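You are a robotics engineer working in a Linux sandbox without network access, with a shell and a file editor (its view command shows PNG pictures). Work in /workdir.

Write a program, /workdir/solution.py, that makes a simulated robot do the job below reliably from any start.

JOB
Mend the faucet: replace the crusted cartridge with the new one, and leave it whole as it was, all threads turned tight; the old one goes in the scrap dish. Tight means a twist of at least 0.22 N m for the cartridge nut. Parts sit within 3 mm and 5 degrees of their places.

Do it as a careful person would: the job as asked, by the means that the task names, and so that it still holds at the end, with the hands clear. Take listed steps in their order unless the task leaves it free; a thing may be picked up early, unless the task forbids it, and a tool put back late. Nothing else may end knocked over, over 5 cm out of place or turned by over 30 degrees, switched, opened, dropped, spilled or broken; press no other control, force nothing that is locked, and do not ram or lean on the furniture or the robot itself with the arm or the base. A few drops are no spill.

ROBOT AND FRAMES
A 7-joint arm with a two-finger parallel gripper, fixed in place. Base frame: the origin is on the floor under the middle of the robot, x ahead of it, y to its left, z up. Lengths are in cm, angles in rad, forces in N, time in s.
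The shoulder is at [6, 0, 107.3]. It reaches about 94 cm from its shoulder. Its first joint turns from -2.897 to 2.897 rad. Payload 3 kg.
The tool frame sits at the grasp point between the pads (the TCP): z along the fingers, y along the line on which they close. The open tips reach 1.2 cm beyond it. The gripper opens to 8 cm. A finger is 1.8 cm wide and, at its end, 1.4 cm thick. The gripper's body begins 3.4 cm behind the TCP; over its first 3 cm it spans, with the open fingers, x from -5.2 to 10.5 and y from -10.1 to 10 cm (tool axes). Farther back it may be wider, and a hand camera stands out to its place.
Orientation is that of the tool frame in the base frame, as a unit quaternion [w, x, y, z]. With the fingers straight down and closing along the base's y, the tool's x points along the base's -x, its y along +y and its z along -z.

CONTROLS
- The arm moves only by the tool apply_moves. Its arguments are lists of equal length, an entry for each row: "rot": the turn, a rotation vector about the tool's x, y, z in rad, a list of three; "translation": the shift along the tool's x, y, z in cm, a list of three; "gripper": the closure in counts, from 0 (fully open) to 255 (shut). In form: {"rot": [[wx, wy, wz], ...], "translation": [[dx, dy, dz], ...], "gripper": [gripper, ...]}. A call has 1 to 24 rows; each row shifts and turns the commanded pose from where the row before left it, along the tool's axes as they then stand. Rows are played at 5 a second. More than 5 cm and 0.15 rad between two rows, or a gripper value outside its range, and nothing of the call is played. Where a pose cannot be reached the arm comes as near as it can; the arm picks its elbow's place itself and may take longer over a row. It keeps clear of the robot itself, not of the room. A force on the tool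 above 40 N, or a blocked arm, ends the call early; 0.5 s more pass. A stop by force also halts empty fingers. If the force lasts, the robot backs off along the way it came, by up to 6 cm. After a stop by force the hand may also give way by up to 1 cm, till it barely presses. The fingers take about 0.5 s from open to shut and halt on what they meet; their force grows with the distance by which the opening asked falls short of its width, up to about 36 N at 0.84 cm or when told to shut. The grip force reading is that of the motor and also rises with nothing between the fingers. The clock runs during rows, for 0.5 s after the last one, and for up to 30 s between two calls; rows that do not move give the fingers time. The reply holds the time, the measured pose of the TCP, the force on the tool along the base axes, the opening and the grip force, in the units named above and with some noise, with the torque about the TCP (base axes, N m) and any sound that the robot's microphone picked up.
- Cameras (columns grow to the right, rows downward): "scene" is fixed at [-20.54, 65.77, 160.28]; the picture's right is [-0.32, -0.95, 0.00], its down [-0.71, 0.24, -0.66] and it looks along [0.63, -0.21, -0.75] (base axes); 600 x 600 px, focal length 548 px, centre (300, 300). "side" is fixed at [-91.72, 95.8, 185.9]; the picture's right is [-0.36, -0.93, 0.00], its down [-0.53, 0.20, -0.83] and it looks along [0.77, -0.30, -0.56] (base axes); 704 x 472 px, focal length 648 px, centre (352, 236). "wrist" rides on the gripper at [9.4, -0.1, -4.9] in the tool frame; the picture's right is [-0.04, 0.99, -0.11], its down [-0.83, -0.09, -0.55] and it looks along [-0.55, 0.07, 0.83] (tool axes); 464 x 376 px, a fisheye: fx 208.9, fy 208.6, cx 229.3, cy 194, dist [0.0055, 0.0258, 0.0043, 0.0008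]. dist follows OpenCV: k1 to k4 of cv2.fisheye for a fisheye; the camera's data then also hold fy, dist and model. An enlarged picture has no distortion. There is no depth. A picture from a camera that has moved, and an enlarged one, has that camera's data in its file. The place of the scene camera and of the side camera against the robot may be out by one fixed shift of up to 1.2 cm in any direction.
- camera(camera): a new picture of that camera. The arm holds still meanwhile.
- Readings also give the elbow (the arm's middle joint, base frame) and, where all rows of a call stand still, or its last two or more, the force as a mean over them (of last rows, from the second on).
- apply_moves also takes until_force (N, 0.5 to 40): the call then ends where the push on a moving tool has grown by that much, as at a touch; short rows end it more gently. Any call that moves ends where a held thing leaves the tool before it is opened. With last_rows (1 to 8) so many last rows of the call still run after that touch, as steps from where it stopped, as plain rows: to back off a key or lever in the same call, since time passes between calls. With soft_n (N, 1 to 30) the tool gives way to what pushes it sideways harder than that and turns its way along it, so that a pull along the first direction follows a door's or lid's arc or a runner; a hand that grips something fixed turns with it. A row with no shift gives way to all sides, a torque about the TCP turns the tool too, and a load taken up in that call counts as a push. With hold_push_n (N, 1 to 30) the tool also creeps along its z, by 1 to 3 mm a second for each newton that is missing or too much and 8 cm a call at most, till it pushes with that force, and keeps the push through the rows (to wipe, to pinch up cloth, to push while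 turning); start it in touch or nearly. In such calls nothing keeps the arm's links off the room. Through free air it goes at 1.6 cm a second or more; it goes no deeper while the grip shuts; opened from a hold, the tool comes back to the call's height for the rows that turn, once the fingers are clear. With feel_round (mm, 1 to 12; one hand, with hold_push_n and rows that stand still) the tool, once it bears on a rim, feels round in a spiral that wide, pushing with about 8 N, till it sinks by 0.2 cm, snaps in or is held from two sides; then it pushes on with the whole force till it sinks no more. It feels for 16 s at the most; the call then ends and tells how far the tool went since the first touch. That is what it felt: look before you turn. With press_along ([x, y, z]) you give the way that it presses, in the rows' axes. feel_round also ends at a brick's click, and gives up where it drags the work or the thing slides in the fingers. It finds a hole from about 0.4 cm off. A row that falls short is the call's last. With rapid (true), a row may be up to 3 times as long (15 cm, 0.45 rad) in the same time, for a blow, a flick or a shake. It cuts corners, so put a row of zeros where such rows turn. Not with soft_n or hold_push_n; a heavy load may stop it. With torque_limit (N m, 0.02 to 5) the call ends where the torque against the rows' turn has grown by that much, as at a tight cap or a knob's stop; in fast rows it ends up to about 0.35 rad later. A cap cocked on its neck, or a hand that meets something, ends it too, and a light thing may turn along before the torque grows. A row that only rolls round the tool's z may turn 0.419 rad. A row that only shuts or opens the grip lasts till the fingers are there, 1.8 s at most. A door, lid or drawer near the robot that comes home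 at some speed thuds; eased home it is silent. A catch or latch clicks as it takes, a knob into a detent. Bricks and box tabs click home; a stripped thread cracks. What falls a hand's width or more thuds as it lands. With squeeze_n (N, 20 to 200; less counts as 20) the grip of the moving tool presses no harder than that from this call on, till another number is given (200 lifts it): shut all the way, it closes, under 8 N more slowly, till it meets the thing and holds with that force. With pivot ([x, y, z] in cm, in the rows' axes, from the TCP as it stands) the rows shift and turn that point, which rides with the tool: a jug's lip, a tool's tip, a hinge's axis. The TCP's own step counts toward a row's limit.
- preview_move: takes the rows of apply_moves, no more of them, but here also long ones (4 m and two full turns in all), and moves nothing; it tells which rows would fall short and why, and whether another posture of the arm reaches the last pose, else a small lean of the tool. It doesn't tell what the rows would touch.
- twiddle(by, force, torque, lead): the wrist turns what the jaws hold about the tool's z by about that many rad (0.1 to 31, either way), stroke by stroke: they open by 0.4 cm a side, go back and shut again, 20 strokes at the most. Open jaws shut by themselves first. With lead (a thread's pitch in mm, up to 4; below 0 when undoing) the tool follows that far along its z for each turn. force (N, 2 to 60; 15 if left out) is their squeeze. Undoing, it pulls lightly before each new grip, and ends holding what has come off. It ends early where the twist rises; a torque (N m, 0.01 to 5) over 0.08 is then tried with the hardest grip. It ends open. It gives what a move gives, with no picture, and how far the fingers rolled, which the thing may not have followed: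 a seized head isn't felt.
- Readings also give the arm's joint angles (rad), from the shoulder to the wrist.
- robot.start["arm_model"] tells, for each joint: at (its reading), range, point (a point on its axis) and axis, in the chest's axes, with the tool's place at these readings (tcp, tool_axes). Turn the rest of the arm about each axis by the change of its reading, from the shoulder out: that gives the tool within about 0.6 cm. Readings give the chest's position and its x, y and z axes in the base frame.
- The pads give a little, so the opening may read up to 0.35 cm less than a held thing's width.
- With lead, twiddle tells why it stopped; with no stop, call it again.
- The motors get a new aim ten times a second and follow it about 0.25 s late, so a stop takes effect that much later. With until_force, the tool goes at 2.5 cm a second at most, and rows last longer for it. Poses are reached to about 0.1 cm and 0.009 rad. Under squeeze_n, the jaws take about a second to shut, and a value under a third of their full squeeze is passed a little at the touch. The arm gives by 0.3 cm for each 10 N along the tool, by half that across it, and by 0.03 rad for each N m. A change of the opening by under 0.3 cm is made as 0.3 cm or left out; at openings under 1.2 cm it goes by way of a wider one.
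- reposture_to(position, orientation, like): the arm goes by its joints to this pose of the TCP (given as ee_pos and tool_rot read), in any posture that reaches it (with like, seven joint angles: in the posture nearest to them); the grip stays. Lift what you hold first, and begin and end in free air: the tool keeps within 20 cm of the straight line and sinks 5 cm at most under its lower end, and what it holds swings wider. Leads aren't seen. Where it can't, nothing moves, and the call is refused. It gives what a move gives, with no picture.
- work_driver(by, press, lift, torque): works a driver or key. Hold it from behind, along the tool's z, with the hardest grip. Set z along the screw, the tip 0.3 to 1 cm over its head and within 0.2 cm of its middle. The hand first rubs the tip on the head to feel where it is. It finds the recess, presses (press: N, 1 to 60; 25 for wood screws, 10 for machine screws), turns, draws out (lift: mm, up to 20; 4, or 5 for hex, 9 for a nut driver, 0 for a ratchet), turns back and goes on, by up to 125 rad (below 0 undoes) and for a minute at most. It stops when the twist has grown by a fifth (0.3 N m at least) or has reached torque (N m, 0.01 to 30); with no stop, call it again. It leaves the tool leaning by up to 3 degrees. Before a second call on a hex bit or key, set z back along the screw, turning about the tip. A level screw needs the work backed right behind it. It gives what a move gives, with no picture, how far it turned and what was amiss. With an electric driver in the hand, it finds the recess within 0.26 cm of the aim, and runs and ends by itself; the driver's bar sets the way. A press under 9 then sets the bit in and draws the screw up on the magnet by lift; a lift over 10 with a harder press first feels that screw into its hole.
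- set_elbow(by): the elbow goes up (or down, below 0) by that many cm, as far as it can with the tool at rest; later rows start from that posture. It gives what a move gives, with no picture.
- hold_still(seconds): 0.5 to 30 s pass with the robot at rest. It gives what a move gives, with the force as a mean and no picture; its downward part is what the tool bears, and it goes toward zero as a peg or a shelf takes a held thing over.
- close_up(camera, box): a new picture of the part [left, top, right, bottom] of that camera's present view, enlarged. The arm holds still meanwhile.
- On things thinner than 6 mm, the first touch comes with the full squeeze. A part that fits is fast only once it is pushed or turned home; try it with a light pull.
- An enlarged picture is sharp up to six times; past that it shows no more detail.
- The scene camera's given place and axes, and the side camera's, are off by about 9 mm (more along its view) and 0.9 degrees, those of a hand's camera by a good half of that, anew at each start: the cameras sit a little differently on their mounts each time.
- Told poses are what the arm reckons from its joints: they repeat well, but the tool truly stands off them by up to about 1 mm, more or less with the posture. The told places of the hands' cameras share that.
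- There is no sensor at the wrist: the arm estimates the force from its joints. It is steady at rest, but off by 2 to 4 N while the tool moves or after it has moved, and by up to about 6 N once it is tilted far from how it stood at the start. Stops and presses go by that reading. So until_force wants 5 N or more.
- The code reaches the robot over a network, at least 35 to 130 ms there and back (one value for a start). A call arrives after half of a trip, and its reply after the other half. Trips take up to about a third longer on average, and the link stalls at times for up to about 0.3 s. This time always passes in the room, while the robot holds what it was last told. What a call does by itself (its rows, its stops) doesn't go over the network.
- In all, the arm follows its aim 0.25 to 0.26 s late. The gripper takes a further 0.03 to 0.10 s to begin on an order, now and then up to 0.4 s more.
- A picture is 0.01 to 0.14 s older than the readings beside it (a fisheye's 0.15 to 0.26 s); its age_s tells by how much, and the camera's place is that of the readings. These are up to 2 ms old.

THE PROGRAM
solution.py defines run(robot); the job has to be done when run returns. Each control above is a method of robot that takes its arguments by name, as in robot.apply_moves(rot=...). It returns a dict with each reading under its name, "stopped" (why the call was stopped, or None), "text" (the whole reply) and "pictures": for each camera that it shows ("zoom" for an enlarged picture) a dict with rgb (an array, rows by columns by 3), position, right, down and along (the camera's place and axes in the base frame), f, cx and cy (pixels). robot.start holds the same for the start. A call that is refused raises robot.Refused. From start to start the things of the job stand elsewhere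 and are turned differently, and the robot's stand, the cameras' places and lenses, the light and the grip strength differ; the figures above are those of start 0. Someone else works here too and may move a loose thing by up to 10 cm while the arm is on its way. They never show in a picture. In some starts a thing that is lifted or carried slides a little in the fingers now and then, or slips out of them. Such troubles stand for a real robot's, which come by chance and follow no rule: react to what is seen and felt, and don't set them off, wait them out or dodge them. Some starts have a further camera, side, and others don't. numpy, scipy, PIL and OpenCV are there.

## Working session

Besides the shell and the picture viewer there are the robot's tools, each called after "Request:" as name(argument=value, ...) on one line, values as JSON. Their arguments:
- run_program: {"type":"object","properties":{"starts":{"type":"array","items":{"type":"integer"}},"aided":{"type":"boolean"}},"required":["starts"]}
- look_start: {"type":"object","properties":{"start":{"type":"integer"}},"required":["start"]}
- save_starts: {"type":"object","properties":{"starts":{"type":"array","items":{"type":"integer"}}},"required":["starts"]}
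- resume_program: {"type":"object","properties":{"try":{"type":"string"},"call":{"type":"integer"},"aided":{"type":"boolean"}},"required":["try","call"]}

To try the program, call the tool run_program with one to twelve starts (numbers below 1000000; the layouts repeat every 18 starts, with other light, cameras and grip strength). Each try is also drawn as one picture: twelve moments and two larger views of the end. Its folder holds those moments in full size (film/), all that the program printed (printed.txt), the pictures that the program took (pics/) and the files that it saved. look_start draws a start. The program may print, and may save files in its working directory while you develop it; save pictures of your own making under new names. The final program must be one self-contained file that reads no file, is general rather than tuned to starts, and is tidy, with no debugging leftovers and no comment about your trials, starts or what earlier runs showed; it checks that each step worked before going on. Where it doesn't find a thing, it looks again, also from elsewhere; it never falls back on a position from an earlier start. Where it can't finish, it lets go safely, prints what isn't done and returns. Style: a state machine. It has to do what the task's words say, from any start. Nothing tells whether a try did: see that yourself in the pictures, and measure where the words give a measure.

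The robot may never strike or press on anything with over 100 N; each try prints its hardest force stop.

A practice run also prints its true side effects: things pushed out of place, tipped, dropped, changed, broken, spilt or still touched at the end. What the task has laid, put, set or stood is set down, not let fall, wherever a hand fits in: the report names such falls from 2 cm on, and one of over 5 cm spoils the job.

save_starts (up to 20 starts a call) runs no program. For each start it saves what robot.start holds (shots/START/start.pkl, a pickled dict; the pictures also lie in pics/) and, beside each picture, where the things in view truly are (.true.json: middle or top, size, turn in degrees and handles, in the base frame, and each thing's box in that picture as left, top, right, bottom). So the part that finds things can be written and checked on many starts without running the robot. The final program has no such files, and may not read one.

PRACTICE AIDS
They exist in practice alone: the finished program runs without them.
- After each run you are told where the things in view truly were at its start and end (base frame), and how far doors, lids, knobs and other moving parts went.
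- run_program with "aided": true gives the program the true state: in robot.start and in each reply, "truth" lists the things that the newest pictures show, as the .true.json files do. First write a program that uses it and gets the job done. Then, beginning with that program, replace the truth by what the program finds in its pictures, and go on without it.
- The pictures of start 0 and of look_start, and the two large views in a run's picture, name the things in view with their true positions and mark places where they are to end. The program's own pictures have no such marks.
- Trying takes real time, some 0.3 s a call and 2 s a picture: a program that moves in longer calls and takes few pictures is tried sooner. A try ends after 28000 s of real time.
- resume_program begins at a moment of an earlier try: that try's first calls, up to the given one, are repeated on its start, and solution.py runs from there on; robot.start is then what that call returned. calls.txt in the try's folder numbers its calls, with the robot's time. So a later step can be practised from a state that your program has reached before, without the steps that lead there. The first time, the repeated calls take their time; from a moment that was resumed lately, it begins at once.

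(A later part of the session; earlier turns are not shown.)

```bash
cd /workdir && cat src/c_vision.py src/d_finding.py
```

```text
# ------------------------------------------------------------------ vision

EDGE_BINS = 12


class Mount:
    """How a camera truly sits, relative to where its data say it does."""

    def __init__(self):
        self.error = pose()


class View:
    """One picture with its camera, and the things (the hand) that block its sight."""

    def __init__(self, picture, mount=None, blockers=()):
        self.rgb = np.asarray(picture["rgb"])
        self.size = np.array(self.rgb.shape[1::-1])
        self.told = pose(picture["position"])
        self.told[:3, :3] = np.column_stack([picture[k] for k in ("right", "down", "along")])
        self.focal = np.array([picture["f"], picture.get("fy", picture["f"])])
        self.centre = np.array([picture["cx"], picture["cy"]]) - 0.5
        self.fisheye = picture["dist"] if picture.get("model") == "fisheye" else None
        self.mount = mount or Mount()
        self.blockers = list(blockers)

    @property
    def frame(self):
        return self.told @ self.mount.error

    @property
    def eye(self):
        return self.frame[:3, 3]

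    def lens(self, local):
        """Pixels of points given in the camera's own frame."""
        xy, z = local[..., :2], local[..., 2:]
        if self.fisheye is None:
            return self.centre + self.focal * xy / np.maximum(z, 1e-3)
        radius = np.linalg.norm(xy, axis=-1, keepdims=True) + 1e-9
        angle = np.arctan2(radius, z)
        bent = angle * np.polyval([*self.fisheye[::-1], 1], angle ** 2)
        return self.centre + self.focal * xy * bent / radius

    def project(self, points):
        return self.lens(placed(inverse(self.frame), points))

    def index(self, pixels):
        """Rows and columns of these pixels, and which of them lie in the picture."""
        whole = np.rint(np.clip(pixels, 0, self.size - 1)).astype(np.int32)
        inside = ((whole > 1) & (whole < self.size - 2)).all(-1)
        if self.fisheye is not None:
            inside &= np.linalg.norm(pixels - self.centre, axis=-1) < 0.49 * self.size[0]
        return whole[..., 1], whole[..., 0], inside

    def sample(self, image, points):
        """The image's values where these points show, and which of them show at all."""
        rows, columns, inside = self.index(self.project(points))
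        return image[rows, columns], inside

    def open_to(self, points, others=(), margin=0.15):
        """Which points are hidden neither by the hand nor by these other things."""
        free = np.ones(len(points), bool)
        for thing in (*self.blockers, *others):
            free &= ~thing.hides(points, self.eye, margin)
        return free

    @cached_property
    def tint(self):
        """How much redder and how much bluer than the green bench each pixel is."""
        tone = np.log(cv2.GaussianBlur(self.rgb.astype(np.float32), (0, 0), 1.2) + 8)
        tint = tone[..., [0, 2]] - tone[..., 1:2]
        steps = np.arange(-0.6, 0.07, 0.02)
        pixels = tint.reshape(-1, 2)
        counts = np.histogramdd(pixels, [steps] * 2, weights=np.clip(-pixels.sum(1), 0, 0.3) ** 2)
        counts = ndimage.gaussian_filter(counts[0], 1)
        return tint - steps[list(np.unravel_index(counts.argmax(), counts.shape))] - 0.01

    @cached_property
    def colours(self):
        """Masks of the pixels that look like the bench, like anything else, red, or blue."""
        redder, bluer = self.tint[..., 0], self.tint[..., 1]
        bench = np.hypot(redder, bluer) < 0.11
        return {"bench": bench, "other": ~bench, "red": redder > 0.7,
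                "warm": (redder > 0.15) & (bluer < 0.5 * redder),
                "blue": (bluer > 0.35) & (redder < 0)}

    @cached_property
    def edges(self):
        """Edge points, and for each direction and pixel the nearest one that runs that way."""
        tone = np.log(cv2.GaussianBlur(self.rgb.astype(np.float32), (0, 0), 1.0) + 25)
        grey = tone.mean(2, keepdims=True)
        hue = cv2.GaussianBlur(tone - grey, (0, 0), 0.7)
        tone = np.dstack([grey, hue])
        gx, gy = (cv2.Sobel(tone, cv2.CV_32F, *d, scale=1 / 8) for d in ((1, 0), (0, 1)))
        xx, yy, xy = (gx * gx).sum(2), (gy * gy).sum(2), (gx * gy).sum(2)
        angle = 0.5 * np.arctan2(2 * xy, xx - yy)
        strength = np.sqrt((xx + yy + np.hypot(xx - yy, 2 * xy)) / 2)
        floor = max(2.6 * np.percentile(strength[strength > 0], 35), 0.007)
        grain = cv2.medianBlur(np.minimum(200 * strength / floor, 250).astype(np.uint8), 15)
        floor = floor * np.maximum(grain / 100, 1)
        normal = np.dstack([np.cos(angle), np.sin(angle)])
        slope = (normal * np.minimum(strength / floor * 100, 30000)[..., None]).astype(np.int16)
        thin = cv2.Canny(slope[..., 0].copy(), slope[..., 1].copy(), 100, 200, L2gradient=True)
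        rows, columns = np.nonzero(thin)
        n = normal[rows, columns]
        before, on, after = (
            ndimage.map_coordinates(strength, [rows + k * n[:, 1], columns + k * n[:, 0]],
                                    order=1, mode="nearest") for k in (-1, 0, 1))
        offset = (after - before) / np.maximum(2 * (2 * on - before - after), 1e-6)
        points = np.c_[columns, rows] + np.clip(offset, -0.7, 0.7)[:, None] * n
        points = np.vstack([points, [-1e4, -1e4]])
        nearest = np.full((EDGE_BINS, *thin.shape), len(points) - 1, np.int32)
        for k in range(EDGE_BINS):
            off_course = np.abs(wrap(2 * (angle[rows, columns] - k * math.pi / EDGE_BINS))) / 2
            chosen = np.flatnonzero(off_course < 0.3)
            if len(chosen):
                blank = np.ones(thin.shape, np.uint8)
                blank[rows[chosen], columns[chosen]] = 0
                labels = cv2.distanceTransformWithLabels(blank, cv2.DIST_L2, 5,
                                                         labelType=cv2.DIST_LABEL_PIXEL)[1]
                nearest[k] = chosen[labels - 1]
        return points, nearest

    def match(self, shape, frames, every=1):
        """Pair the shape's outline, in each of these frames, with the picture's edges."""
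        relative = inverse(self.frame) @ frames
        edge, along, weight = shape.outline(inverse(relative)[..., :3, 3], every)
        local = placed(relative, edge)
        pixels = self.lens(local)
        run = self.lens(placed(relative, edge + 0.02 * along)) - pixels
        normal = unit(run[..., ::-1] * [-1, 1])
        angle = np.arctan2(normal[..., 1], normal[..., 0])
        bins = np.rint(angle * EDGE_BINS / math.pi).astype(np.int32) % EDGE_BINS
        rows, columns, inside = self.index(pixels)
        points, nearest = self.edges
        depth = local[..., 2] if self.fisheye is None else np.linalg.norm(local, axis=-1)
        return Match(edge, pixels, normal, points[nearest[bins, rows, columns]],
                     np.abs(depth) / self.focal[0], weight, inside)


@dataclass
class Match:
    edge: np.ndarray        # outline points in the shape's frame
    pixels: np.ndarray      # where they would show
    normal: np.ndarray
    found: np.ndarray       # the nearest edge point that runs the same way
    pixel_size: np.ndarray
    weight: np.ndarray
    inside: np.ndarray

    def closeness(self, tolerance):
        miss = np.linalg.norm(self.found - self.pixels, axis=-1)
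        return np.exp(-0.5 * miss ** 2 / ((tolerance / self.pixel_size) ** 2 + 1))


def rough_scores(shape, frames, views, tolerance, marks=130):
    """For many frames at once, the share of the outline that the pictures bear out."""
    every = max(1, round(len(shape.marks) / marks))
    scores = np.zeros(len(frames))
    for start in range(0, len(frames), 1000):
        for view in views:
            m = view.match(shape, frames[start:start + 1000], every)
            hits = (m.weight * m.inside * m.closeness(tolerance)).sum(-1)
            scores[start:start + 1000] += hits / (m.weight.sum(-1) + 1e-6)
    return scores / len(views)


def visible_match(shape, frame, view, others):
    """A match in which hidden parts of the outline carry no weight."""
    m = view.match(shape, frame)
    eye = placed(inverse(frame), view.eye[None])[0]
    m.weight = (m.weight * m.inside * ~shape.hides(m.edge, eye)
                * view.open_to(placed(frame, m.edge), others, margin=-0.04))
    return m


def score(shape, frame, views, others=(), tolerance=0.05):
    """The share of the visible outline that lies on edges in the pictures."""
    matches = [visible_match(shape, frame, view, others) for view in views]
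    hits = sum((m.weight * m.closeness(tolerance)).sum() for m in matches)
    return hits / max(sum(m.weight.sum() for m in matches), 10)


def nudged(frame, step):
    """The frame shifted and turned about its own origin, along the outer axes."""
    origin = pose(frame[..., :3, 3])
    return origin @ pose(step[..., :3], step[..., 3:6]) @ inverse(origin) @ frame


def refine(shape, frame, views, freedom, others=(), size_freedom=0.0, mount=None,
           tolerances=(0.25, 0.18, 0.12, 0.09, 0.06, 0.04, 0.04)):
    """Least-squares fit of the outline to the edges; returns the frame and the size factor.

    freedom is how far each of the frame's six coordinates may be off. With a mount, the
    camera's seat is fitted along with them.
    """
    seat = (0.4,) * 3 + (0.008,) * 3 if mount else (0.0,) * 6
    spread = np.array([*freedom, size_freedom, *seat])
    free = np.flatnonzero(spread)
    total, size = np.zeros(13), 1.0
    for tolerance in tolerances:
        sized = shape.scaled(size) if size_freedom else shape
        matches = [visible_match(sized, frame, view, others) for view in views]

        def misses(step):
            out = []
            for view, m in zip(views, matches):
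                relative = inverse(view.frame @ pose(step[7:10], step[10:])) @ nudged(frame, step)
                pixels = view.lens(placed(relative, m.edge * (1 + step[6])))
                out.append(((pixels - m.found) * m.normal).sum(1) * m.pixel_size)
            return np.concatenate(out)

        weight = np.concatenate([m.weight * m.closeness(tolerance) for m in matches]) / 0.1 ** 2
        miss = misses(np.zeros(13))
        slope = np.column_stack([(misses(1e-4 * np.eye(13)[i]) - miss) / 1e-4 for i in free])
        prior = spread[free] ** -2.0
        step = np.zeros(13)
        step[free] = -np.linalg.solve(slope.T * weight @ slope + np.diag(prior),
                                      slope.T @ (weight * miss) + prior * total[free])
        total += step
        frame, size = nudged(frame, step), size * (1 + step[6])
        if mount:
            mount.error = mount.error @ pose(step[7:10], step[10:])
    return frame, size


def colour_share(points, frames, views, colour):
    """For each frame, the share of its points in view that show this colour."""
    hits, seen = np.zeros(len(frames)), np.zeros(len(frames))
    for start in range(0, len(frames), 5000):
        batch = slice(start, start + 5000)
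        for view in views:
            shows, inside = view.sample(view.colours[colour], placed(frames[batch], points))
            hits[batch] += (shows & inside).sum(-1)
            seen[batch] += inside.sum(-1)
    return hits / np.maximum(seen, 0.5 * len(points))


def belief(shape, frame, views, others=(), tolerance=0.05):
    """Like score, but the edges that the thing would cover must be missing as well."""
    thing, hits, total = Thing("", shape, frame), 0.0, 0.0
    for view in views:
        m = visible_match(shape, frame, view, others)
        hits += (m.weight * m.closeness(tolerance)).sum()
        total += m.weight.sum()
        for other in others:
            if thing.hides(other.skin, view.eye, 0.0).any():
                rest = [o for o in others if o is not other]
                m = visible_match(other.shape, other.frame, view, rest)
                covered = m.weight * thing.hides(placed(other.frame, m.edge), view.eye, -0.2)
                hits += (covered * (1 - m.closeness(tolerance / 2))).sum() / 2
                total += covered.sum() / 2
    return hits / max(total, 0.15 * len(shape.marks))


def spread_over(places, frames):
    """Every one of these frames, shifted to every one of these places."""
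    return (pose(places)[:, None] @ frames).reshape(-1, 4, 4)


def headings(count, span=2 * math.pi):
    return pose(turn=np.outer(np.arange(count) * span / count, UP))


def search(shape, guesses, views, spread, tolerance, others=(), final=0.05):
    """Let the likeliest guesses climb toward the edges; returns the best belief and frame.

    spread is about how far, in each of the six coordinates, the nearest guess may be off.
    """
    dice = np.random.default_rng(0)
    frames = guesses[np.argsort(-rough_scores(shape, guesses, views, tolerance, marks=70))[:64]]
    for keep, shrink in ((48, 1.0), (32, 0.8), (16, 0.6), (8, 0.4), (5, 0.3)):
        steps = dice.normal(size=(len(frames), 24, 6)) * spread * shrink * 0.7
        steps[:, 0] = 0
        brood = nudged(frames[:, None], steps)
        scores = rough_scores(shape, brood.reshape(-1, 4, 4), views, tolerance * shrink)
        scores = scores.reshape(len(frames), -1)
        frames = brood[np.arange(len(frames)), scores.argmax(1)][np.argsort(-scores.max(1))[:keep]]
    ladder = np.geomspace(max(0.6 * tolerance, final), final, 6)
    frames = [refine(shape, f, views, spread, others, tolerances=ladder)[0] for f in frames]
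    return max(((belief(shape, f, views, others, final), f) for f in frames), key=first)


# ----------------------------------------------------------------- finding

BENCH_HEIGHTS = np.arange(66.0, 83.0, 4.0)


def likeliest(frames, shares, count):
    return frames[np.argsort(-shares)[:count]]


def find_faucet(views, places, spread):
    """The whole faucet: a wooden board with bare bench round it, and the right outline."""
    ring = np.array([level(a) for a in np.arange(16) * math.pi / 8])
    frames = pose(places)
    shares = (colour_share(4.3 * ring + BOARD_TOP * UP, frames, views, "other")
              * colour_share(10 * ring, frames, views, "bench")
              - colour_share(3 * ring, frames, views, "red"))
    guesses = spread_over(likeliest(places, shares, 250), headings(36))
    return search(FAUCET.scaled(0.97), guesses, views, (0.8, 0.8, spread, 0, 0, 0.1), 0.6,
                  final=0.15)


def find_leaflet(views, middle, others):
    """The leaflet: a leaning sheet whose foot stands on bare bench."""
    across = np.linspace(-18, 18, 7)
    sheet = placed(LEAFLET_FACE, np.array([(x, y, 0) for x in across for y in (-12.5, 0)]))
    bare = np.array([(x, -2.5, 0) for x in (-24, *across, 24)] + [(-24, 1, 0), (24, 1, 0)])
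    places = disc(middle, 50, 2.0)
    ring = np.array([4 * level(a) for a in np.arange(8) * math.pi / 4])
    on_border = np.abs(colour_share(ring, pose(places), views, "bench") - 0.5) < 0.3
    frames = spread_over(places[on_border], headings(60))
    frames = frames[((frames[:, :3, 3] - middle) * frames[:, :3, 1]).sum(1) > 0]
    shares = (colour_share(sheet, frames, views, "other")
              * colour_share(bare, frames, views, "bench"))
    return search(LEAFLET, likeliest(frames, shares, 1500), views, (1.5, 1.5, 0, 0, 0, 0.06), 1.2,
                  others, final=0.3)


def find_dish(views, middle, radius, others):
    places = disc(middle, radius, 1.0)
    shares = colour_share(disc(1.5 * UP, 4.5, 1.5), pose(places), views, "red")
    if shares.max() < 0.3:
        return 0.0, None
    guesses = spread_over(likeliest(places, shares, 40), headings(18, math.pi))
    return search(DISH, guesses, views, (0.6, 0.6, 0, 0, 0, 0.1), 0.6, others, final=0.2)


def resting_frames(part, place, height):
    """The ways in which the part may stand or lie on a flat top of this height, near a place."""
    faces = pose(turn=np.outer(np.arange(4) * math.pi / 2, [1, 0, 0])) @ pose(-part.centre)
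    faces[:, 2, 3] -= placed(faces, part.shape.skin)[..., 2].min(1)
    counts = (1, 24, 1, 0) if part.kind.is_round else (24,) * 4
    frames = np.vstack([headings(n) @ face for n, face in zip(counts, faces) if n])
    return spread_over(disc((place[0], place[1], height), 3.5, 0.7), frames)


def tumbled_frames(part, place, scatter, count=15000):
    """Frames for a part that has come to rest near a place, turned any way."""
    dice = np.random.default_rng(0)
    turns = Rotation.from_quat(dice.normal(size=(count, 4))).as_rotvec()
    return pose(place + dice.normal(size=(count, 3)) * scatter, turns) @ pose(-part.centre)


def find_part(part, views, place, height, others):
    """A part near a place: upright, in its seat, or however it may have fallen."""
    shape, turn = part.shape, 0 if part.kind.is_round else 0.1
    flat, along, free = (0.3, 0.3, 0, 0, 0, turn), (0, 0, 0.2, 0, 0, turn), (0.5,) * 3 + (0.15,) * 3

    def best(guesses, spread, tolerance, handicap):
        seen, frame = search(shape, guesses, views, spread, tolerance, others)
        if part.kind is CARTRIDGE_KIND:
            frame = max(frame @ headings(36), key=lambda f: score(shape, f, views, others))
            frame = refine(shape, frame, views, spread, others, tolerances=(0.08, 0.05, 0.04))[0]
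            seen = belief(shape, frame, views, others)
        return seen - handicap - max(0.0, height - 0.2 - placed(frame, shape.skin)[:, 2].min()), frame

    if place[2] > height + 6:
        seated = spread_over(np.outer(np.arange(0, part.kind.entry, 0.15), UP),
                             part.seat @ headings(36 if turn else 1))
        found = best(seated, along, 0.2, 0.0)
        fallen = [tumbled_frames(part, place, (0.8, 0.8, 1.2))]
    else:
        resting = resting_frames(part, place, height)
        found = best(resting[resting[:, 2, 2] > 0.9], flat, 0.3, 0.0)
        fallen = [resting, tumbled_frames(part, place + 0.5 * UP, (1.5, 1.5, 0.5))]
    for guesses in fallen:
        if found[0] < 0.8:
            found = max(found, best(guesses, free, 0.5, 0.04), key=first)
    return found
```

```bash
cd /workdir && cat src/e_arm.py src/f_bench.py
```

```text
# --------------------------------------------------------------------- arm

UPPER_ARM, FOREARM, WRIST_LINK, HAND_LENGTH = 32.66, 39.28, 8.8, 20.7
WIDEST_GAP = 8.0
DOWN = np.diag([-1.0, 1.0, -1.0, 1.0])


class Trouble(Exception):
    """A step didn't work."""


class Dropped(Trouble):
    """The part is no longer in the fingers."""


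class Arm:
    """Moves, grips and pictures, with a simple model of what the arm can reach."""

    def __init__(self, robot):
        self.robot, self.reading = robot, robot.start
        self.aim = self.frame
        self.closure = 0
        self.holding = False
        self.sounds = ""
        model = robot.start["arm_model"]
        self.shoulder = np.add(robot.start["chest position"], model["point"][0])
        self.mid_roll, self.roll_span = np.mean(model["range"][6]), np.ptp(model["range"][6]) / 2
        self.mount = Mount()
        self.first_view = View(robot.start["pictures"]["wrist"], self.mount)
        self.camera = inverse(self.frame) @ self.first_view.told

    @property
    def frame(self):
        turn = Rotation.from_quat(np.roll(self.reading["tool_rot"], -1))
        return pose(self.reading["ee_pos"], turn.as_rotvec())

    @property
    def gap(self):
        return round(self.reading["finger_gap"], 1)

    # Reach

    def link(self, place, axis):
        """The direction of the short link between the wrist and the hand."""
        forearm = unit((place - HAND_LENGTH * axis - self.shoulder) * [1, 1, 0]) - 0.25 * UP
        return unit(forearm - (forearm * axis).sum(-1, keepdims=True) * axis)

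    def wrist(self, frames):
        place, axis = frames[..., :3, 3], frames[..., :3, 2]
        return place - HAND_LENGTH * axis - WRIST_LINK * self.link(place, axis)

    def roll(self, frames):
        """The last joint's angle, counted from the middle of its range."""
        link = self.link(frames[..., :3, 3], frames[..., :3, 2])
        x, y = ((link * frames[..., :3, i]).sum(-1) for i in (0, 1))
        return wrap(np.arctan2(y, -x) - self.mid_roll)

    def tool(self, place, roll, axis=-UP):
        x = -self.link(place, axis)
        frame = pose(place)
        frame[:3, :3] = np.column_stack([x, np.cross(axis, x), axis])
        return frame @ pose(turn=(roll + self.mid_roll) * UP)

    def slack(self, frames):
        """How much farther the arm could stretch."""
        return UPPER_ARM + FOREARM - np.linalg.norm(self.wrist(frames) - self.shoulder, axis=-1)

    def reaches(self, frames, spare=0.3):
        return ((self.slack(frames) > spare)
                & (flat_distance(self.wrist(frames), self.shoulder) > 24)
                & (np.abs(self.roll(frames)) < self.roll_span - 0.22))

    def forearm(self, frame):
        """The room that the wrist and the forearm take up."""
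        wrist = self.wrist(frame)
        span = min(np.linalg.norm(self.shoulder - wrist), UPPER_ARM + FOREARM - 0.01)
        back = unit(self.shoulder - wrist)
        bend = math.acos((FOREARM ** 2 + span ** 2 - UPPER_ARM ** 2) / (2 * FOREARM * span))
        way = back * math.cos(bend) + unit(UP - back[2] * back) * math.sin(bend)
        return Shape(1.0).rod(6.0, wrist - 3 * way, wrist + 25 * way, marked=False)

    def path(self, start, goal, step=3.0, turn=0.13):
        """Poses along a straight line, rolling the way that keeps the last joint in range."""
        shift, swing = goal[:3, 3] - start[:3, 3], turn_between(start[:3, 2], goal[:3, 2])
        roll, rolled = self.roll(start), self.roll(goal) - self.roll(start)
        count = max(1, math.ceil(np.linalg.norm(shift) / step))
        while True:
            frames = np.array([self.tool(start[:3, 3] + t * shift, roll + t * rolled,
                                         Rotation.from_rotvec(t * swing).as_matrix() @ start[:3, 2])
                               for t in np.linspace(0, 1, count + 1)])
            steps = inverse(frames[:-1]) @ frames[1:]
            worst = max(Rotation.from_matrix(steps[:, :3, :3]).magnitude().max(),
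                        abs(rolled) / count)
            if worst <= turn:
                return frames[1:]
            count = math.ceil(count * worst / turn)

    # Motion

    def call(self, control, **arguments):
        self.reading = getattr(self.robot, control)(**arguments)
        self.sounds += str(self.reading.get("heard") or "")
        return self.reading["stopped"] or ""

    def play(self, frames, **options):
        """Run through these poses; returns why the arm stopped early, if it did."""
        for start in range(0, len(frames), 24):
            chain = np.array([self.aim, *frames[start:start + 24]])
            steps = inverse(chain[:-1]) @ chain[1:]
            stop = self.call("apply_moves", translation=steps[:, :3, 3].tolist(),
                             rot=Rotation.from_matrix(steps[:, :3, :3]).as_rotvec().tolist(),
                             gripper=[self.closure] * len(steps), **options)
            self.aim = self.frame if stop or "hold_push_n" in options else chain[-1]
            if self.holding and (self.gap < 0.3 or "left the tool" in stop):
                self.holding = False
                raise Dropped("it slipped out of the fingers")
            if stop:
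                return stop
        return ""

    def feel(self, goal, step, force):
        """Move until the tool meets this much resistance; returns whether it did."""
        return bool(self.play(self.path(self.aim, goal, step), until_force=force))

    def move(self, goal, step=3.0, **options):
        """Move through what should be free air."""
        if not np.allclose(self.aim, goal, atol=0.002):
            stop = self.play(self.path(self.aim, goal, step), **options)
            if stop:
                raise Trouble(f"the arm was stopped: {stop}")

    def settle(self, goal, tolerance=0.04):
        """Take out what is left of the error between the measured pose and the goal."""
        for _ in range(3):
            self.aim = self.frame
            error = np.abs(self.aim - goal)
            if error[:3, 3].max() <= tolerance and error[:3, :3].max() <= tolerance / 8:
                break
            self.move(goal, 0.5)

    def shut(self, force):
        self.closure = 255
        self.play([self.aim] * 3, squeeze_n=force)

    def open(self, gap=WIDEST_GAP):
        self.holding = False
        gap = min(gap, WIDEST_GAP)
        self.closure = round(255 * (1 - gap / WIDEST_GAP))
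        if abs(self.gap - gap) > 0.3:
            self.play([self.aim] * 2)

    def twiddle(self, **arguments):
        stop = self.call("twiddle", **arguments)
        self.aim = self.frame
        self.holding = "still held" in stop
        self.closure = 255 if self.holding else max(0, round(255 * (1 - self.gap / WIDEST_GAP)))
        return stop

    # Pictures

    def hand(self, frame):
        return [Thing("palm", PALM, frame), Thing("fingers", fingers(self.gap), frame)]

    def foreseen(self, frame):
        """The hand camera as it would stand with the tool in this pose."""
        view = copy.copy(self.first_view)
        view.told, view.blockers = frame @ self.camera, self.hand(frame)
        return view

    def wide_view(self):
        self.call("hold_still", seconds=0.5)
        picture = self.robot.camera(camera="wrist")["pictures"]["wrist"]
        return View(picture, self.mount, self.hand(self.frame))

    def close_view(self, points, margin=15):
        """A picture enlarged round these points."""
        self.call("hold_still", seconds=0.5)
        view = self.foreseen(self.frame)
        pixels = view.project(points)
        half = min(np.ptp(pixels, axis=0).max() / 2 + margin, 0.36 * view.size.min())
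        middle = np.clip((pixels.min(0) + pixels.max(0)) / 2, half, view.size - half)
        box = [int(v) for v in (*(middle - half), *(middle + half))]
        picture = self.robot.close_up(camera="wrist", box=box)["pictures"]["zoom"]
        return View(picture, self.mount, self.hand(self.frame))


# ------------------------------------------------- the bench, and planning

MAX_LEAN = 0.98


class Part(Thing):
    """A part of the faucet, wherever it is at present."""

    def __init__(self, name, kind, faucet, size):
        super().__init__(name, kind.shape.scaled(size), raised(faucet, kind.seat * size))
        self.kind, self.size, self.seat = kind, size, self.frame

    @property
    def centre(self):
        """The middle of its main body, in its own frame."""
        return self.shape.solids[0].frame[:3, 3]

    @property
    def middle(self):
        return placed(self.frame, self.centre[None])[0]

    @property
    def over_seat(self):
        return self.place[2] - self.seat[2, 3]

    @property
    def on_axis(self):
        """Whether it stands upright in its seat or in the way down to it."""
        return bool(flat_distance(self.place, self.seat[:3, 3]) < 0.2 and tilt(self.frame) < 0.07
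                    and -0.5 < self.over_seat < self.kind.entry + 0.5)


class Bench:
    """Where everything is, and where the hand has room."""

    def __init__(self, arm, faucet, size):
        self.arm = arm
        self.dish, self.leaflet = Thing("scrap dish", DISH), Thing("leaflet", LEAFLET)
        self.set_faucet(faucet, size)
        line = np.arange(-60.0, 61.0)
        self.cells = np.dstack(np.meshgrid(line, line, [0.0], indexing="ij")) + faucet[:3, 3]
        self.inland = np.zeros(self.cells.shape[:2])

    def set_faucet(self, faucet, size):
        self.height, self.size = faucet[2, 3], size
        self.body = Thing("faucet body", BODY.scaled(size), faucet)
        self.lever = Part("lever", LEVER_KIND, faucet, size)
        self.shroud = Part("shroud", SHROUD_KIND, faucet, size)
        self.nut = Part("cartridge nut", NUT_KIND, faucet, size)
        self.old = Part("crusted cartridge", CARTRIDGE_KIND, faucet, size)
        self.new = Part("new cartridge", CARTRIDGE_KIND, faucet, size)
        self.new.frame = None

    def things(self, but=None):
        every = (self.body, self.lever, self.shroud, self.nut, self.old, self.new,
                 self.dish, self.leaflet)
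        return [t for t in every if t is not but and t.frame is not None]

    def below(self, place):
        return np.array([place[0], place[1], self.height])

    def map_top(self, views):
        """Note, for each cell of the bench top, how far it is from the bench's edge."""
        cells = self.cells.reshape(-1, 3)
        votes = np.zeros(len(cells))
        for view in views:
            bare, inside = view.sample(view.colours["bench"], cells)
            votes += np.where(bare, 1, -1) * inside * view.open_to(cells, self.things(), 0.5)
        top = (votes > 0).reshape(self.inland.shape)
        labels, _ = ndimage.label(ndimage.binary_opening(top, iterations=2))
        largest = np.argwhere(labels == np.bincount(labels[labels > 0]).argmax())
        outline = cv2.convexHull(largest[:, ::-1].astype(np.int32))
        top = cv2.fillConvexPoly(np.zeros(top.shape, np.uint8), outline, 1)
        self.inland = ndimage.distance_transform_edt(top)

    def from_edge(self, points):
        index = (points - self.cells[0, 0])[:, :2]
        return ndimage.map_coordinates(self.inland, index.T, order=1)

    def strays(self, views, colour):
        """The places where these pictures show something on the bench that isn't known."""
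        cells = self.cells.reshape(-1, 3) + 2 * UP
        odd, seen = np.zeros(len(cells)), np.zeros(len(cells))
        for view in views:
            behind = cells + (cells - view.eye) * 2 / (view.eye[2] - cells[:, 2:])
            shows, usable = view.sample(view.colours[colour], cells)
            if colour == "blue":
                usable &= view.open_to(cells, self.things(), 0.2)
            else:
                usable &= view.open_to(behind, self.things(), 0.6) & (self.from_edge(behind) > 1.5)
            odd, seen = odd + (shows & usable), seen + usable
        share = (odd / (seen + 0.5)).reshape(self.inland.shape) * (self.inland > 0)
        share = ndimage.gaussian_filter(share, 1.2)
        peaks = (share == ndimage.maximum_filter(share, 7)) & (share > 0.15)
        return list(cells[peaks.ravel()][np.argsort(-share[peaks])[:3]])

    # Clearance

    def room(self, shape, frames, but=None, with_top=True):
        """How near this shape, in any of these frames, comes to the things or the bench top."""
        points = placed(frames, shape.skin).reshape(-1, 3)
        least = points[:, 2].min() - self.height if with_top else np.inf
        for thing in self.things(but):
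            near = thing.distance(points).min()
            if near < least + 2:
                theirs = placed(inverse(frames), thing.skin).reshape(-1, 3)
                least = min(least, near, shape.distance(theirs).min())
        return least

    def arm_room(self, frame, but=None, with_top=True):
        return min(self.room(HAND, frame, but, with_top),
                   self.room(self.arm.forearm(frame), pose(), but) - 0.5)

    def way_room(self, start, goal, load, but):
        """The least room on a straight way, for the arm and what it has at its fingers."""
        frames = np.array([start, *self.arm.path(start, goal, 2.5, 0.2)])
        return min(self.room(load, frames, but), self.room(HAND, frames, but),
                   *(self.arm_room(frame, but) for frame in frames[::3]))

    # Choices

    def lookouts(self, target, height, count):
        """Poses from which the hand camera sees this place, from well-spread sides."""
        points = target + np.vstack([np.eye(3), -np.eye(3)[:2]]) * 1.5
        options = []
        for lift in (0, 5, 10, 18):
            for place in disc(target + (height + lift) * UP, 18, 6):
                for roll in np.linspace(-2.4, 2.4, 9):
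                    frame = self.arm.tool(place, roll)
                    view = self.arm.foreseen(frame)
                    sight = unit(target - view.eye)
                    aside = math.acos(min(sight @ view.frame[:3, 2], 1))
                    if aside < 0.55 and self.arm.reaches(frame, spare=2):
                        cost = aside + 0.03 * lift + 0.02 * flat_distance(place, target)
                        options.append([cost + 0.05 * abs(roll), frame, view, sight])
        chosen = []
        while options and len(chosen) < count:
            options.sort(key=first)
            _, frame, view, sight = options.pop(0)
            if (view.open_to(points, self.things(), -0.5).mean() > 0.3
                    and min(self.arm_room(frame), self.room(fingers(WIDEST_GAP), frame)) > 3):
                chosen.append(frame)
                for option in options:
                    option[0] += 2 * max(0.0, 1 - np.linalg.norm(option[3] - sight))
        return sorted(chosen, key=self.arm.roll, reverse=bool(self.arm.roll(self.arm.aim) > 0))

    def choose_grasp(self, part, for_seat, tried=()):
        """The best reachable and clear grasp: the tool's pose on the part, and the width."""
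        options = []
        for hold in part.kind.holds:
            turns, leans = (np.radians(v).ravel()
                            for v in np.meshgrid(hold.turns, np.arange(-175, 180, 5)))
            grasps = (pose(hold.height * part.size * UP, np.outer(turns, UP)) @ DOWN
                      @ pose(turn=np.outer(leans, [0, 1, 0])))
            tools = part.frame @ grasps
            slant = np.arccos(np.clip(-tools[:, 2, 2], -1, 1))
            left_over = np.abs(leans - np.clip(leans, -0.4, MAX_LEAN))
            cost = (hold.cost + 3 * np.abs(leans) + 8 * left_over + slant
                    + 3 * np.abs(tools[:, 2, 1]) + 0.3 * np.abs(self.arm.roll(tools) - 0.5)
                    + 2 * np.maximum(0, 2 - self.arm.slack(tools)))
            if for_seat and not part.kind.is_round:
                cost += 4 * ~self.arm.reaches(part.seat @ grasps)
            for other in tried:
                cost += 1.5 * (np.abs(tools - other)[:, :3, :3].max((1, 2)) < 0.3)
            usable = np.flatnonzero((slant < MAX_LEAN) & self.arm.reaches(tools)
                                    & ((leans == 0) | (not part.on_axis)))
            options += [(cost[i], grasps[i], hold.width * part.size) for i in usable]
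        best = (np.inf, None, None)
        for cost, grasp, width in sorted(options, key=first):
            if cost >= best[0]:
                break
            tool = part.frame @ grasp
            way_in = np.array([raised(tool, h) for h in (0, 2, 4, 6)])
            tips = self.room(fingers(open_for(width)), way_in, but=part)
            own = part.distance(placed(way_in, fingers(open_for(width)).skin).reshape(-1, 3)).min()
            if min(tips, own) > 0.1 and self.arm_room(tool) > 0.1:
                crowding = max(0.0, 2 - self.arm_room(tool, but=part))
                best = min(best, (cost + crowding, grasp, width), key=first)
        if best[1] is None:
            raise Trouble("there is no room to grasp it")
        return best[1:]

    def set_down_pose(self, part, in_hand):
        """The tool's pose that stands the held part on the origin, as upright as it can."""
        swing = turn_between(in_hand[:3, 2], -UP)
        load = np.vstack([placed(in_hand, part.shape.skin), fingers(self.arm.gap).skin])
        for lean in np.linspace(min(np.linalg.norm(swing), MAX_LEAN), 0, 20):
            tool = DOWN @ pose(turn=lean * unit(swing))
            middle = placed(tool @ in_hand, part.centre[None])[0]
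            tool[:3, 3] = -middle[0], -middle[1], -placed(tool, load)[:, 2].min()
            if placed(tool, HAND.skin)[:, 2].min() > 0.6:
                break
        return tool

    def choose_set_down(self, part, in_hand, spots, berth):
        """A reachable pose that stands the part on one of these spots, best ones first."""
        turned = headings(18) @ self.set_down_pose(part, in_hand)
        best = (np.inf, None)
        for rank, spot in enumerate(spots):
            tools = pose(spot) @ turned
            tools = tools[self.arm.reaches(tools, spare=1)]
            costs = 0.02 * rank + 0.3 * np.abs(self.arm.roll(tools))
            for cost, tool in sorted(zip(costs, tools), key=first):
                if cost >= best[0]:
                    break
                spare = self.arm_room(tool, but=part, with_top=False)
                if spare > 0.5:
                    frame = tool @ in_hand
                    clear = min(self.room(part.shape, frame, but=part, with_top=False),
                                self.from_edge(placed(frame, part.shape.skin)).min())
                    cost += max(0.0, 3 - spare) + max(0.0, berth - clear)
                    best = min(best, (cost, tool), key=first)
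        if best[1] is None:
            raise Trouble("there is no room to set it down")
        return best[1]

    def free_spots(self, part, shunned=()):
        """Places to park a part: handy, and away from the edge and from everything else."""
        spots = disc(self.body.place, 40, 2.5)
        apart = np.min([t.distance(spots + h * UP) for t in self.things(but=part) for h in (1, 6)]
                       + [flat_distance(spots, place) - 3 for place in shunned], axis=0)
        from_edge, reach = self.from_edge(spots), flat_distance(spots, self.arm.shoulder)
        cost = (0.1 * flat_distance(spots, self.body.place) + np.maximum(0, 11 - apart)
                + np.maximum(0, 12 - from_edge) + np.maximum(0, np.abs(reach - 58) - 12))
        usable = (apart > 5) & (from_edge > 5) & (reach < 76)
        return spots[usable][np.argsort(cost[usable])[:30]]


def open_for(width):
    return round(min(width + 2.4, WIDEST_GAP), 1)
```

```bash
cd /workdir && cat src/g_job.py
```

```text
# ----------------------------------------------------------------- the job

SQUEEZE = 28            # N
TOUCH = 6               # N
THREAD_PITCH = 1.5      # mm
NUT_TORQUE = 0.38       # N m
SURE = 0.55             # the share of an outline that has to show for a part to count as seen
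ATTEMPTS = 8            # grasps allowed for one step


class State(Enum):
    SURVEY = auto()
    MEASURE = auto()
    NEXT_STEP = auto()
    SEEK = auto()
    APPROACH = auto()
    GRIP = auto()
    UNSCREW = auto()
    LIFT = auto()
    PARK = auto()
    SCRAP = auto()
    INSERT = auto()
    PRESS = auto()
    TIGHTEN = auto()
    RELEASE = auto()
    VERIFY = auto()
    WITHDRAW = auto()
    GIVE_UP = auto()
    END = auto()


class Goal(Enum):
    BENCH = "taken off"
    DISH = "put in the scrap dish"
    SEAT = "fitted"


class Job:
    """The state machine. Each state is a method of the same name that returns the next state."""

    def __init__(self, robot):
        self.robot, self.arm = robot, Arm(robot)
        self.bench = None
        self.overview = []      # wide pictures of the bench
        self.steps = None       # what is still to do, as (part, goal)
        self.in_hand = None     # the held part's frame, seen from the tool
        self.width = None       # the part's width at the fingers
        self.tried = []         # the grasps used in this step
        self.fast = False       # whether the part has been pushed or turned home
        self.setbacks = 0

    def run(self):
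        state = State.SURVEY
        while state is not State.END:
            try:
                state = getattr(self, state.name.lower())()
            except (Trouble, self.robot.Refused) as trouble:
                state = self.recover(state, trouble)

    def recover(self, state, trouble):
        print(f"{state.name.lower()} ({self.part.name if self.steps else 'faucet'}): {trouble}")
        self.setbacks += 1
        if state is State.WITHDRAW:
            return State.END
        if state is State.GIVE_UP:
            return State.WITHDRAW
        if isinstance(trouble, Dropped):
            self.part.frame = self.arm.frame @ self.in_hand
        if self.setbacks > ATTEMPTS or len(self.tried) > ATTEMPTS:
            return State.GIVE_UP
        if not self.steps:
            return State.SURVEY
        return State.LIFT if self.arm.holding else State.SEEK

    @property
    def part(self):
        return self.steps[0][0]

    @property
    def goal(self):
        return self.steps[0][1]

    # Moving about

    def travel(self, goal):
        """Go up as far as need be, across, and gently down to the goal."""
        arm, held = self.arm, self.part if self.arm.holding else None
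        load = Shape(1.0).add(fingers(arm.gap))
        if held:
            load.add(held.shape, self.in_hand)
        for height in max(arm.aim[2, 3], goal[2, 3]) + np.arange(0, 44, 2):
            ends = [raised(frame, height - frame[2, 3]) for frame in (arm.aim, goal)]
            lowest = min(placed(end, load.skin)[:, 2].min() for end in ends)
            if lowest > self.bench.height + 5 and self.bench.way_room(*ends, load, held) > 2:
                break
        arm.move(ends[0], 1.5 if held else 3.0)
        arm.move(ends[1], 2.0 if held else 3.0)
        arm.settle(ends[1], tolerance=0.15)
        if height > goal[2, 3] + 8:
            arm.move(raised(goal, 6), 2.0)
        arm.move(goal, 0.6, until_force=10)

    def above(self, tool, part, margin=1.0):
        """The tool's pose, raised until the fingertips are clear of the part's top."""
        tips = placed(tool, fingers(WIDEST_GAP).skin)[:, 2].min()
        return raised(tool, max(0.0, part.skin[:, 2].max() + margin - tips))

    def views_from(self, lookouts, points=None):
        views = []
        for lookout in lookouts:
            self.travel(lookout)
            views.append(self.arm.wide_view() if points is None else self.arm.close_view(points))
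        return views

    # Looking

    def confirm(self, part):
        """Check that the part is where it is thought to be, and correct small errors."""
        views, others = [self.arm.close_view(part.skin)], self.bench.things(but=part)
        turn = 0 if part.kind.is_round else 0.05
        spread = (0, 0, 0.2, 0, 0, turn) if part.on_axis else (0.3, 0.3, 0, 0, 0, turn)
        seen, frame = search(part.shape, part.frame[None].repeat(4, 0), views, spread, 0.25, others)
        if seen < SURE:
            raise Trouble("it is not where it was")
        part.frame = frame

    def inspect_grip(self):
        """See how the part sits in the fingers, in which it may have slid."""
        part, tool = self.part, self.arm.frame
        part.frame = tool @ self.in_hand
        views = [self.arm.close_view(part.skin, margin=25)]
        turn = 0 if part.kind.is_round else 0.05
        guesses = part.frame[None].repeat(16, 0)
        kept = search(part.shape, guesses[:4], views, (0.2, 0.2, 0, 0, 0, turn), 0.25)
        slid = search(part.shape, guesses, views, (0.4, 0.4, 0.6, 0.12, 0.12, 2 * turn), 0.4)
        seen, part.frame = slid if slid[0] > kept[0] + 0.04 else kept
        if seen > SURE:
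            self.in_hand = inverse(tool) @ part.frame
        return seen > SURE

    def study(self, place):
        """Look at a place from several sides; returns the belief in the part, and its frame."""
        part, bench = self.part, self.bench
        near_faucet = flat_distance(place, bench.body.place) < 20
        lookouts = bench.lookouts(place, max(11, near_faucet * (bench.height + 20 - place[2])), 3)
        if not lookouts:
            return 0.0, None
        reach = np.linalg.norm(part.shape.skin - part.centre, axis=1).max() + 1.5
        views = self.views_from(lookouts, place + np.vstack([np.eye(3), -np.eye(3)]) * reach)
        return find_part(part, views, place, bench.height, bench.things())

    def hiding_places(self, last):
        """Where to look for the part, the likeliest places first."""
        bench, faucet = self.bench, self.bench.body.frame
        colour = "blue" if self.part is bench.new else "other"
        top = self.bench.body.place * [1, 1, 0] + (self.clear_height() - 1.5) * UP
        if self.part.kind is CARTRIDGE_KIND:
            top += 2 * UP
        if not self.setbacks:
            yield last
        yield from bench.strays(self.views_from(bench.lookouts(last, 26, 3)), colour)
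        yield top
        yield from placed(faucet, np.array([(x, y, 2.3) for x in (4, -4) for y in (-4, 4)]))
        for side in (-25, 25):
            aside = placed(faucet, np.array([[side, 0, 2]]))[0]
            yield from bench.strays(self.views_from(bench.lookouts(aside, 32, 2)), colour)

    # States

    def survey(self):
        """Find the faucet with a fixed camera, then look at the bench from high above it."""
        arm = self.arm
        places = np.vstack([disc((*arm.shoulder[:2], h), 90, 1.2) for h in BENCH_HEIGHTS])
        picture = self.robot.start["pictures"]["scene"]
        seen, faucet = find_faucet([View(picture)], places, 2.0)
        outward = unit((faucet[:3, 3] - arm.shoulder) * [1, 1, 0])
        middle = faucet[:3, 3] + 40 * UP - 4 * outward
        arm.move(raised(arm.aim, max(0.0, middle[2] - arm.aim[2, 3])))
        self.overview = []
        for side in (-1, 0, 1):
            lookout = arm.tool(middle + 15 * side * np.cross(UP, outward), -arm.mid_roll)
            arm.move(lookout, 4.0)
            arm.settle(lookout, tolerance=0.5)
            self.overview.append(arm.wide_view())
        places = np.vstack([disc(faucet[:3, 3] + h * UP, 8, 1.0) for h in range(-6, 7, 2)])
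        seen, faucet = find_faucet(self.overview, places, 1.0)
        if seen < 0.4:
            raise Trouble("it is not to be seen")
        self.bench = bench = Bench(arm, faucet, 0.97)
        seen, frame = find_leaflet(self.overview, bench.body.place, bench.things())
        bench.leaflet.frame = frame if seen > 0.4 else None
        return State.MEASURE

    def measure(self):
        """Fit the faucet's place and size, and the hand camera's seat, from all round."""
        arm, bench = self.arm, self.bench
        top = raised(bench.body.frame, 12)[:3, 3]
        lookouts = []
        for roll, lean, away in ((2.3, 0, 20), (1.15, -0.3, 5), (0, 0.35, 16), (-1.15, -0.2, 12),
                                 (-2.3, 0, 4)):
            upright = arm.tool(top, roll)
            options = (upright @ pose(turn=(0, lean * share, 0)) @ pose(-(away + more) * UP)
                       for more in (0, 4, 8, 14) for share in (1, 0.5, 0))
            lookouts += [next((f for f in options
                               if arm.reaches(f, spare=1) and bench.arm_room(f) > 4), None)]
        extent = placed(bench.body.frame, np.vstack([disc(0 * UP, 7, 3.5), disc(13 * UP, 3, 3)]))
        views = self.views_from([f for f in lookouts if f is not None], extent)
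        ladder = np.geomspace(0.6, 0.04, 14)
        faucet, size = refine(FAUCET.scaled(0.97), bench.body.frame, views + self.overview,
                              (1, 1, 1, 0, 0, 0.05), size_freedom=0.03, mount=arm.mount,
                              tolerances=ladder)
        size *= 0.97
        if len(views) < 3 or score(FAUCET.scaled(size), faucet, views) < SURE:
            arm.mount.error = pose()
            raise Trouble("its pictures don't agree")
        bench.set_faucet(faucet, size)
        seen, frame = find_leaflet(self.overview, bench.body.place, [bench.body])
        bench.leaflet.frame = frame if seen > 0.4 else None
        seen, frame = find_dish(self.overview, bench.body.place, 60, bench.things())
        bench.dish.frame = frame if seen > 0.4 else None
        bench.map_top(self.overview)
        for place in bench.strays(self.overview, "blue")[:1]:
            bench.new.frame = pose(bench.below(place))
        covers = [bench.lever, bench.shroud, bench.nut]
        self.steps = ([(part, Goal.BENCH) for part in covers] + [(bench.old, Goal.DISH)]
                      + [(part, Goal.SEAT) for part in [bench.new, *covers[::-1]]])
        return State.NEXT_STEP

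    def next_step(self):
        self.tried, self.fast, self.setbacks = [], False, 0
        if not self.steps:
            print("The faucet is mended.")
            return State.WITHDRAW
        return State.SEEK if self.part is self.bench.new else State.APPROACH

    def seek(self):
        """Find a part whose place is not known well."""
        part, bench, arm = self.part, self.bench, self.arm
        last = bench.below(bench.body.place if part.frame is None else part.middle) + 2 * UP
        if arm.gap > 0.3:
            arm.open(open_for(arm.gap))
        arm.move(raised(arm.aim, 5), 0.8)
        arm.move(raised(arm.aim, max(0.0, bench.height + 26 - arm.aim[2, 3])))
        arm.open()
        part.frame, best = None, (0.0, None)
        for count, place in enumerate(self.hiding_places(last)):
            best = max(best, self.study(place), key=first)
            if best[0] > max(SURE, 0.66 - 0.02 * count):
                part.frame = best[1]
                return State.VERIFY
        print(f"The {part.name} is nowhere to be seen.")
        return State.GIVE_UP

    def approach(self):
        """Bring the open fingers round the part, looking on the way that it is still there."""
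        part, arm = self.part, self.arm
        grasp, self.width = self.bench.choose_grasp(part, self.goal is Goal.SEAT, self.tried)
        self.travel(self.above(part.frame @ grasp, part))
        self.confirm(part)
        arm.open(open_for(self.width))
        arm.settle(self.above(part.frame @ grasp, part), tolerance=0.15)
        arm.move(part.frame @ grasp, 0.4, until_force=8)
        if not part.on_axis:
            self.confirm(part)
        arm.settle(part.frame @ grasp, tolerance=0.07)
        return State.GRIP

    def grip(self):
        part, arm = self.part, self.arm
        self.tried.append(arm.frame)
        self.fast = False
        if len(self.tried) > ATTEMPTS:
            raise Trouble("it has been tried often enough")
        arm.shut(SQUEEZE + 4 * min(len(self.tried) - 1, 3))
        if abs(arm.gap - self.width) > 0.55:
            arm.open(open_for(self.width))
            raise Trouble("the fingers didn't close on it")
        arm.holding = True
        self.in_hand = inverse(arm.frame) @ part.frame
        return State.UNSCREW if part is self.bench.nut and part.on_axis else State.LIFT

    def unscrew(self):
        effort = {"force": 30}
        for _ in range(3):
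            stop = self.arm.twiddle(by=-28, lead=-THREAD_PITCH, **effort)
            if self.arm.holding:
                self.in_hand[:2, 3] = 0
                return State.LIFT
            if stop:
                effort = {"force": 50, "torque": 1.0}
        raise Trouble("it doesn't come off its thread")

    def lift(self):
        """Draw the part straight up, see how it is held, and decide where it goes."""
        part, arm = self.part, self.arm
        part.frame = arm.frame @ self.in_hand
        on_faucet = flat_distance(part.middle, self.bench.body.place) < 3.5
        clear = self.clear_height() if on_faucet else self.bench.height + 2
        top = raised(arm.aim, max(1.6, clear - part.skin[:, 2].min()))
        if on_faucet:
            arm.move(raised(arm.aim, 1.6), 0.15)
        arm.move(top, 0.6)
        if self.goal is Goal.SEAT and self.seat_pose() is not None:
            return State.INSERT
        self.inspect_grip()
        return State.SCRAP if self.goal is Goal.DISH else State.PARK

    def clear_height(self):
        """The height at which the held part's foot is clear of the faucet."""
        bench = self.bench
        return 1 + max(t.skin[:, 2].max() for t in bench.things(but=self.part)
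                       if flat_distance(t.place, bench.body.place) < 1)

    def seat_pose(self):
        """The tool's pose with the held part in its seat; None if this grip won't do."""
        part, arm = self.part, self.arm
        tools = part.seat @ headings(36 if part.kind.is_round else 1) @ inverse(self.in_hand)
        tools = tools[arm.reaches(tools) & (tools[:, 2, 2] < -math.cos(0.15))]
        tools = sorted(tools, key=lambda tool: abs(arm.roll(tool) - 0.5))
        return next((t for t in tools if self.bench.arm_room(t, but=part) > 0), None)

    def set_down(self, tool):
        """Lower the part until it bears on something."""
        if not self.arm.feel(raised(tool, -1.0), 0.15, TOUCH):
            raise Trouble("it met nothing to stand on")
        if self.arm.frame[2, 3] > tool[2, 3] + 1.2:
            raise Trouble("it met something on the way down")
        self.part.frame = raised(self.arm.frame, tool[2, 3] - self.arm.frame[2, 3]) @ self.in_hand

    def park(self):
        part, bench = self.part, self.bench
        tool = bench.choose_set_down(part, self.in_hand, bench.free_spots(part), berth=6)
        self.travel(raised(tool, 2))
        self.set_down(tool)
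        return State.RELEASE

    def scrap(self):
        part, bench = self.part, self.bench
        for _ in range(4):
            floor = bench.dish.place + DISH_FLOOR * UP
            tool = bench.choose_set_down(part, self.in_hand, [floor], berth=0)
            self.travel(raised(tool, 6))
            part.frame = self.arm.frame @ self.in_hand
            seen, frame = find_dish([self.arm.wide_view()], bench.dish.place, 14, [part])
            if seen < 0.4:
                raise Trouble("the dish is not where it was")
            moved, bench.dish.frame = flat_distance(frame[:3, 3], floor), frame
            if moved < 1:
                self.set_down(tool)
                return State.RELEASE
        raise Trouble("the dish doesn't stay in its place")

    def insert(self):
        """Lower the part onto its seat, feeling round for the way in if it catches."""
        part, arm = self.part, self.arm
        self.travel(raised(self.seat_pose(), self.clear_height() - part.seat[2, 3]))
        tool = self.seat_pose() if self.inspect_grip() else None
        if tool is None:
            return State.PARK
        arm.settle(raised(tool, self.clear_height() - part.seat[2, 3]), tolerance=0.06)
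        mouth = raised(tool, part.kind.entry * part.size + 0.4)
        if not arm.feel(mouth, 0.4, TOUCH):
            arm.settle(mouth)
            arm.feel(raised(tool, -0.6), 0.15, TOUCH)
        for _ in range(2):
            if arm.frame[2, 3] - tool[2, 3] > part.kind.rest + 0.2:
                arm.play([arm.aim] * 4, hold_push_n=12, feel_round=4)
        if arm.frame[2, 3] - tool[2, 3] > part.kind.rest + 0.2:
            raise Trouble("it doesn't go down to its seat")
        return State.TIGHTEN if part is self.bench.nut else State.PRESS

    def press(self):
        """Push the part home. The shroud and the lever snap on; the cartridge just bottoms."""
        part, arm = self.part, self.arm
        arm.sounds = ""
        for force in (27,) if part is self.bench.new else (20, 29, 36):
            bottomed = arm.feel(raised(arm.aim, -0.6 - 0.045 * force), 0.1, force)
            self.fast = bottomed if part is self.bench.new else "snap" in arm.sounds
            if self.fast:
                break
        part.frame = part.seat
        return State.RELEASE

    def tighten(self):
        for _ in range(3):
            stop = self.arm.twiddle(by=24, force=30, lead=THREAD_PITCH, torque=NUT_TORQUE)
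            if stop:
                break
        self.fast = "rose to the torque" in stop
        self.part.frame = self.part.seat
        return State.RELEASE

    def release(self):
        part, arm = self.part, self.arm
        arm.open(open_for(self.width))
        arm.move(self.above(arm.aim, part, margin=2.5), 1.0)
        arm.open()
        self.confirm(part)
        return State.VERIFY

    def verify(self):
        """Go on if the part is where this step wants it; else take it up again."""
        part, bench = self.part, self.bench
        if self.goal is Goal.SEAT:
            aligned = part.kind.is_round or abs(heading(inverse(part.seat) @ part.frame)) < 0.08
            done = self.fast and part.on_axis and part.over_seat < 0.25 and aligned
        elif self.goal is Goal.DISH:
            inside = np.abs(placed(inverse(bench.dish.frame), part.middle[None])[0])
            done = (inside < (5, 3.8, 3.2)).all()
        else:
            done = (tilt(part.frame) < 0.2 and part.place[2] < bench.height + 0.5
                    and bench.room(part.shape, part.frame, but=part, with_top=False) > 2)
        if not done:
            return State.APPROACH
        print(f"The {part.name} is {self.goal.value}.")
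        self.steps.pop(0)
        return State.NEXT_STEP

    def give_up(self):
        """Say what is left, and set down what is held."""
        for part, goal in self.steps or ():
            print(f"Not done: the {part.name} is not {goal.value}.")
        if not self.steps:
            print("Not done: the faucet was not found, and nothing has been touched.")
        if self.arm.holding:
            self.park()
        return State.WITHDRAW

    def withdraw(self):
        arm = self.arm
        arm.open()
        if self.bench:
            arm.move(raised(arm.aim, max(0.0, self.bench.height + 32 - arm.aim[2, 3])), 2.0)
        return State.END


def run(robot):
    Job(robot).run()
```

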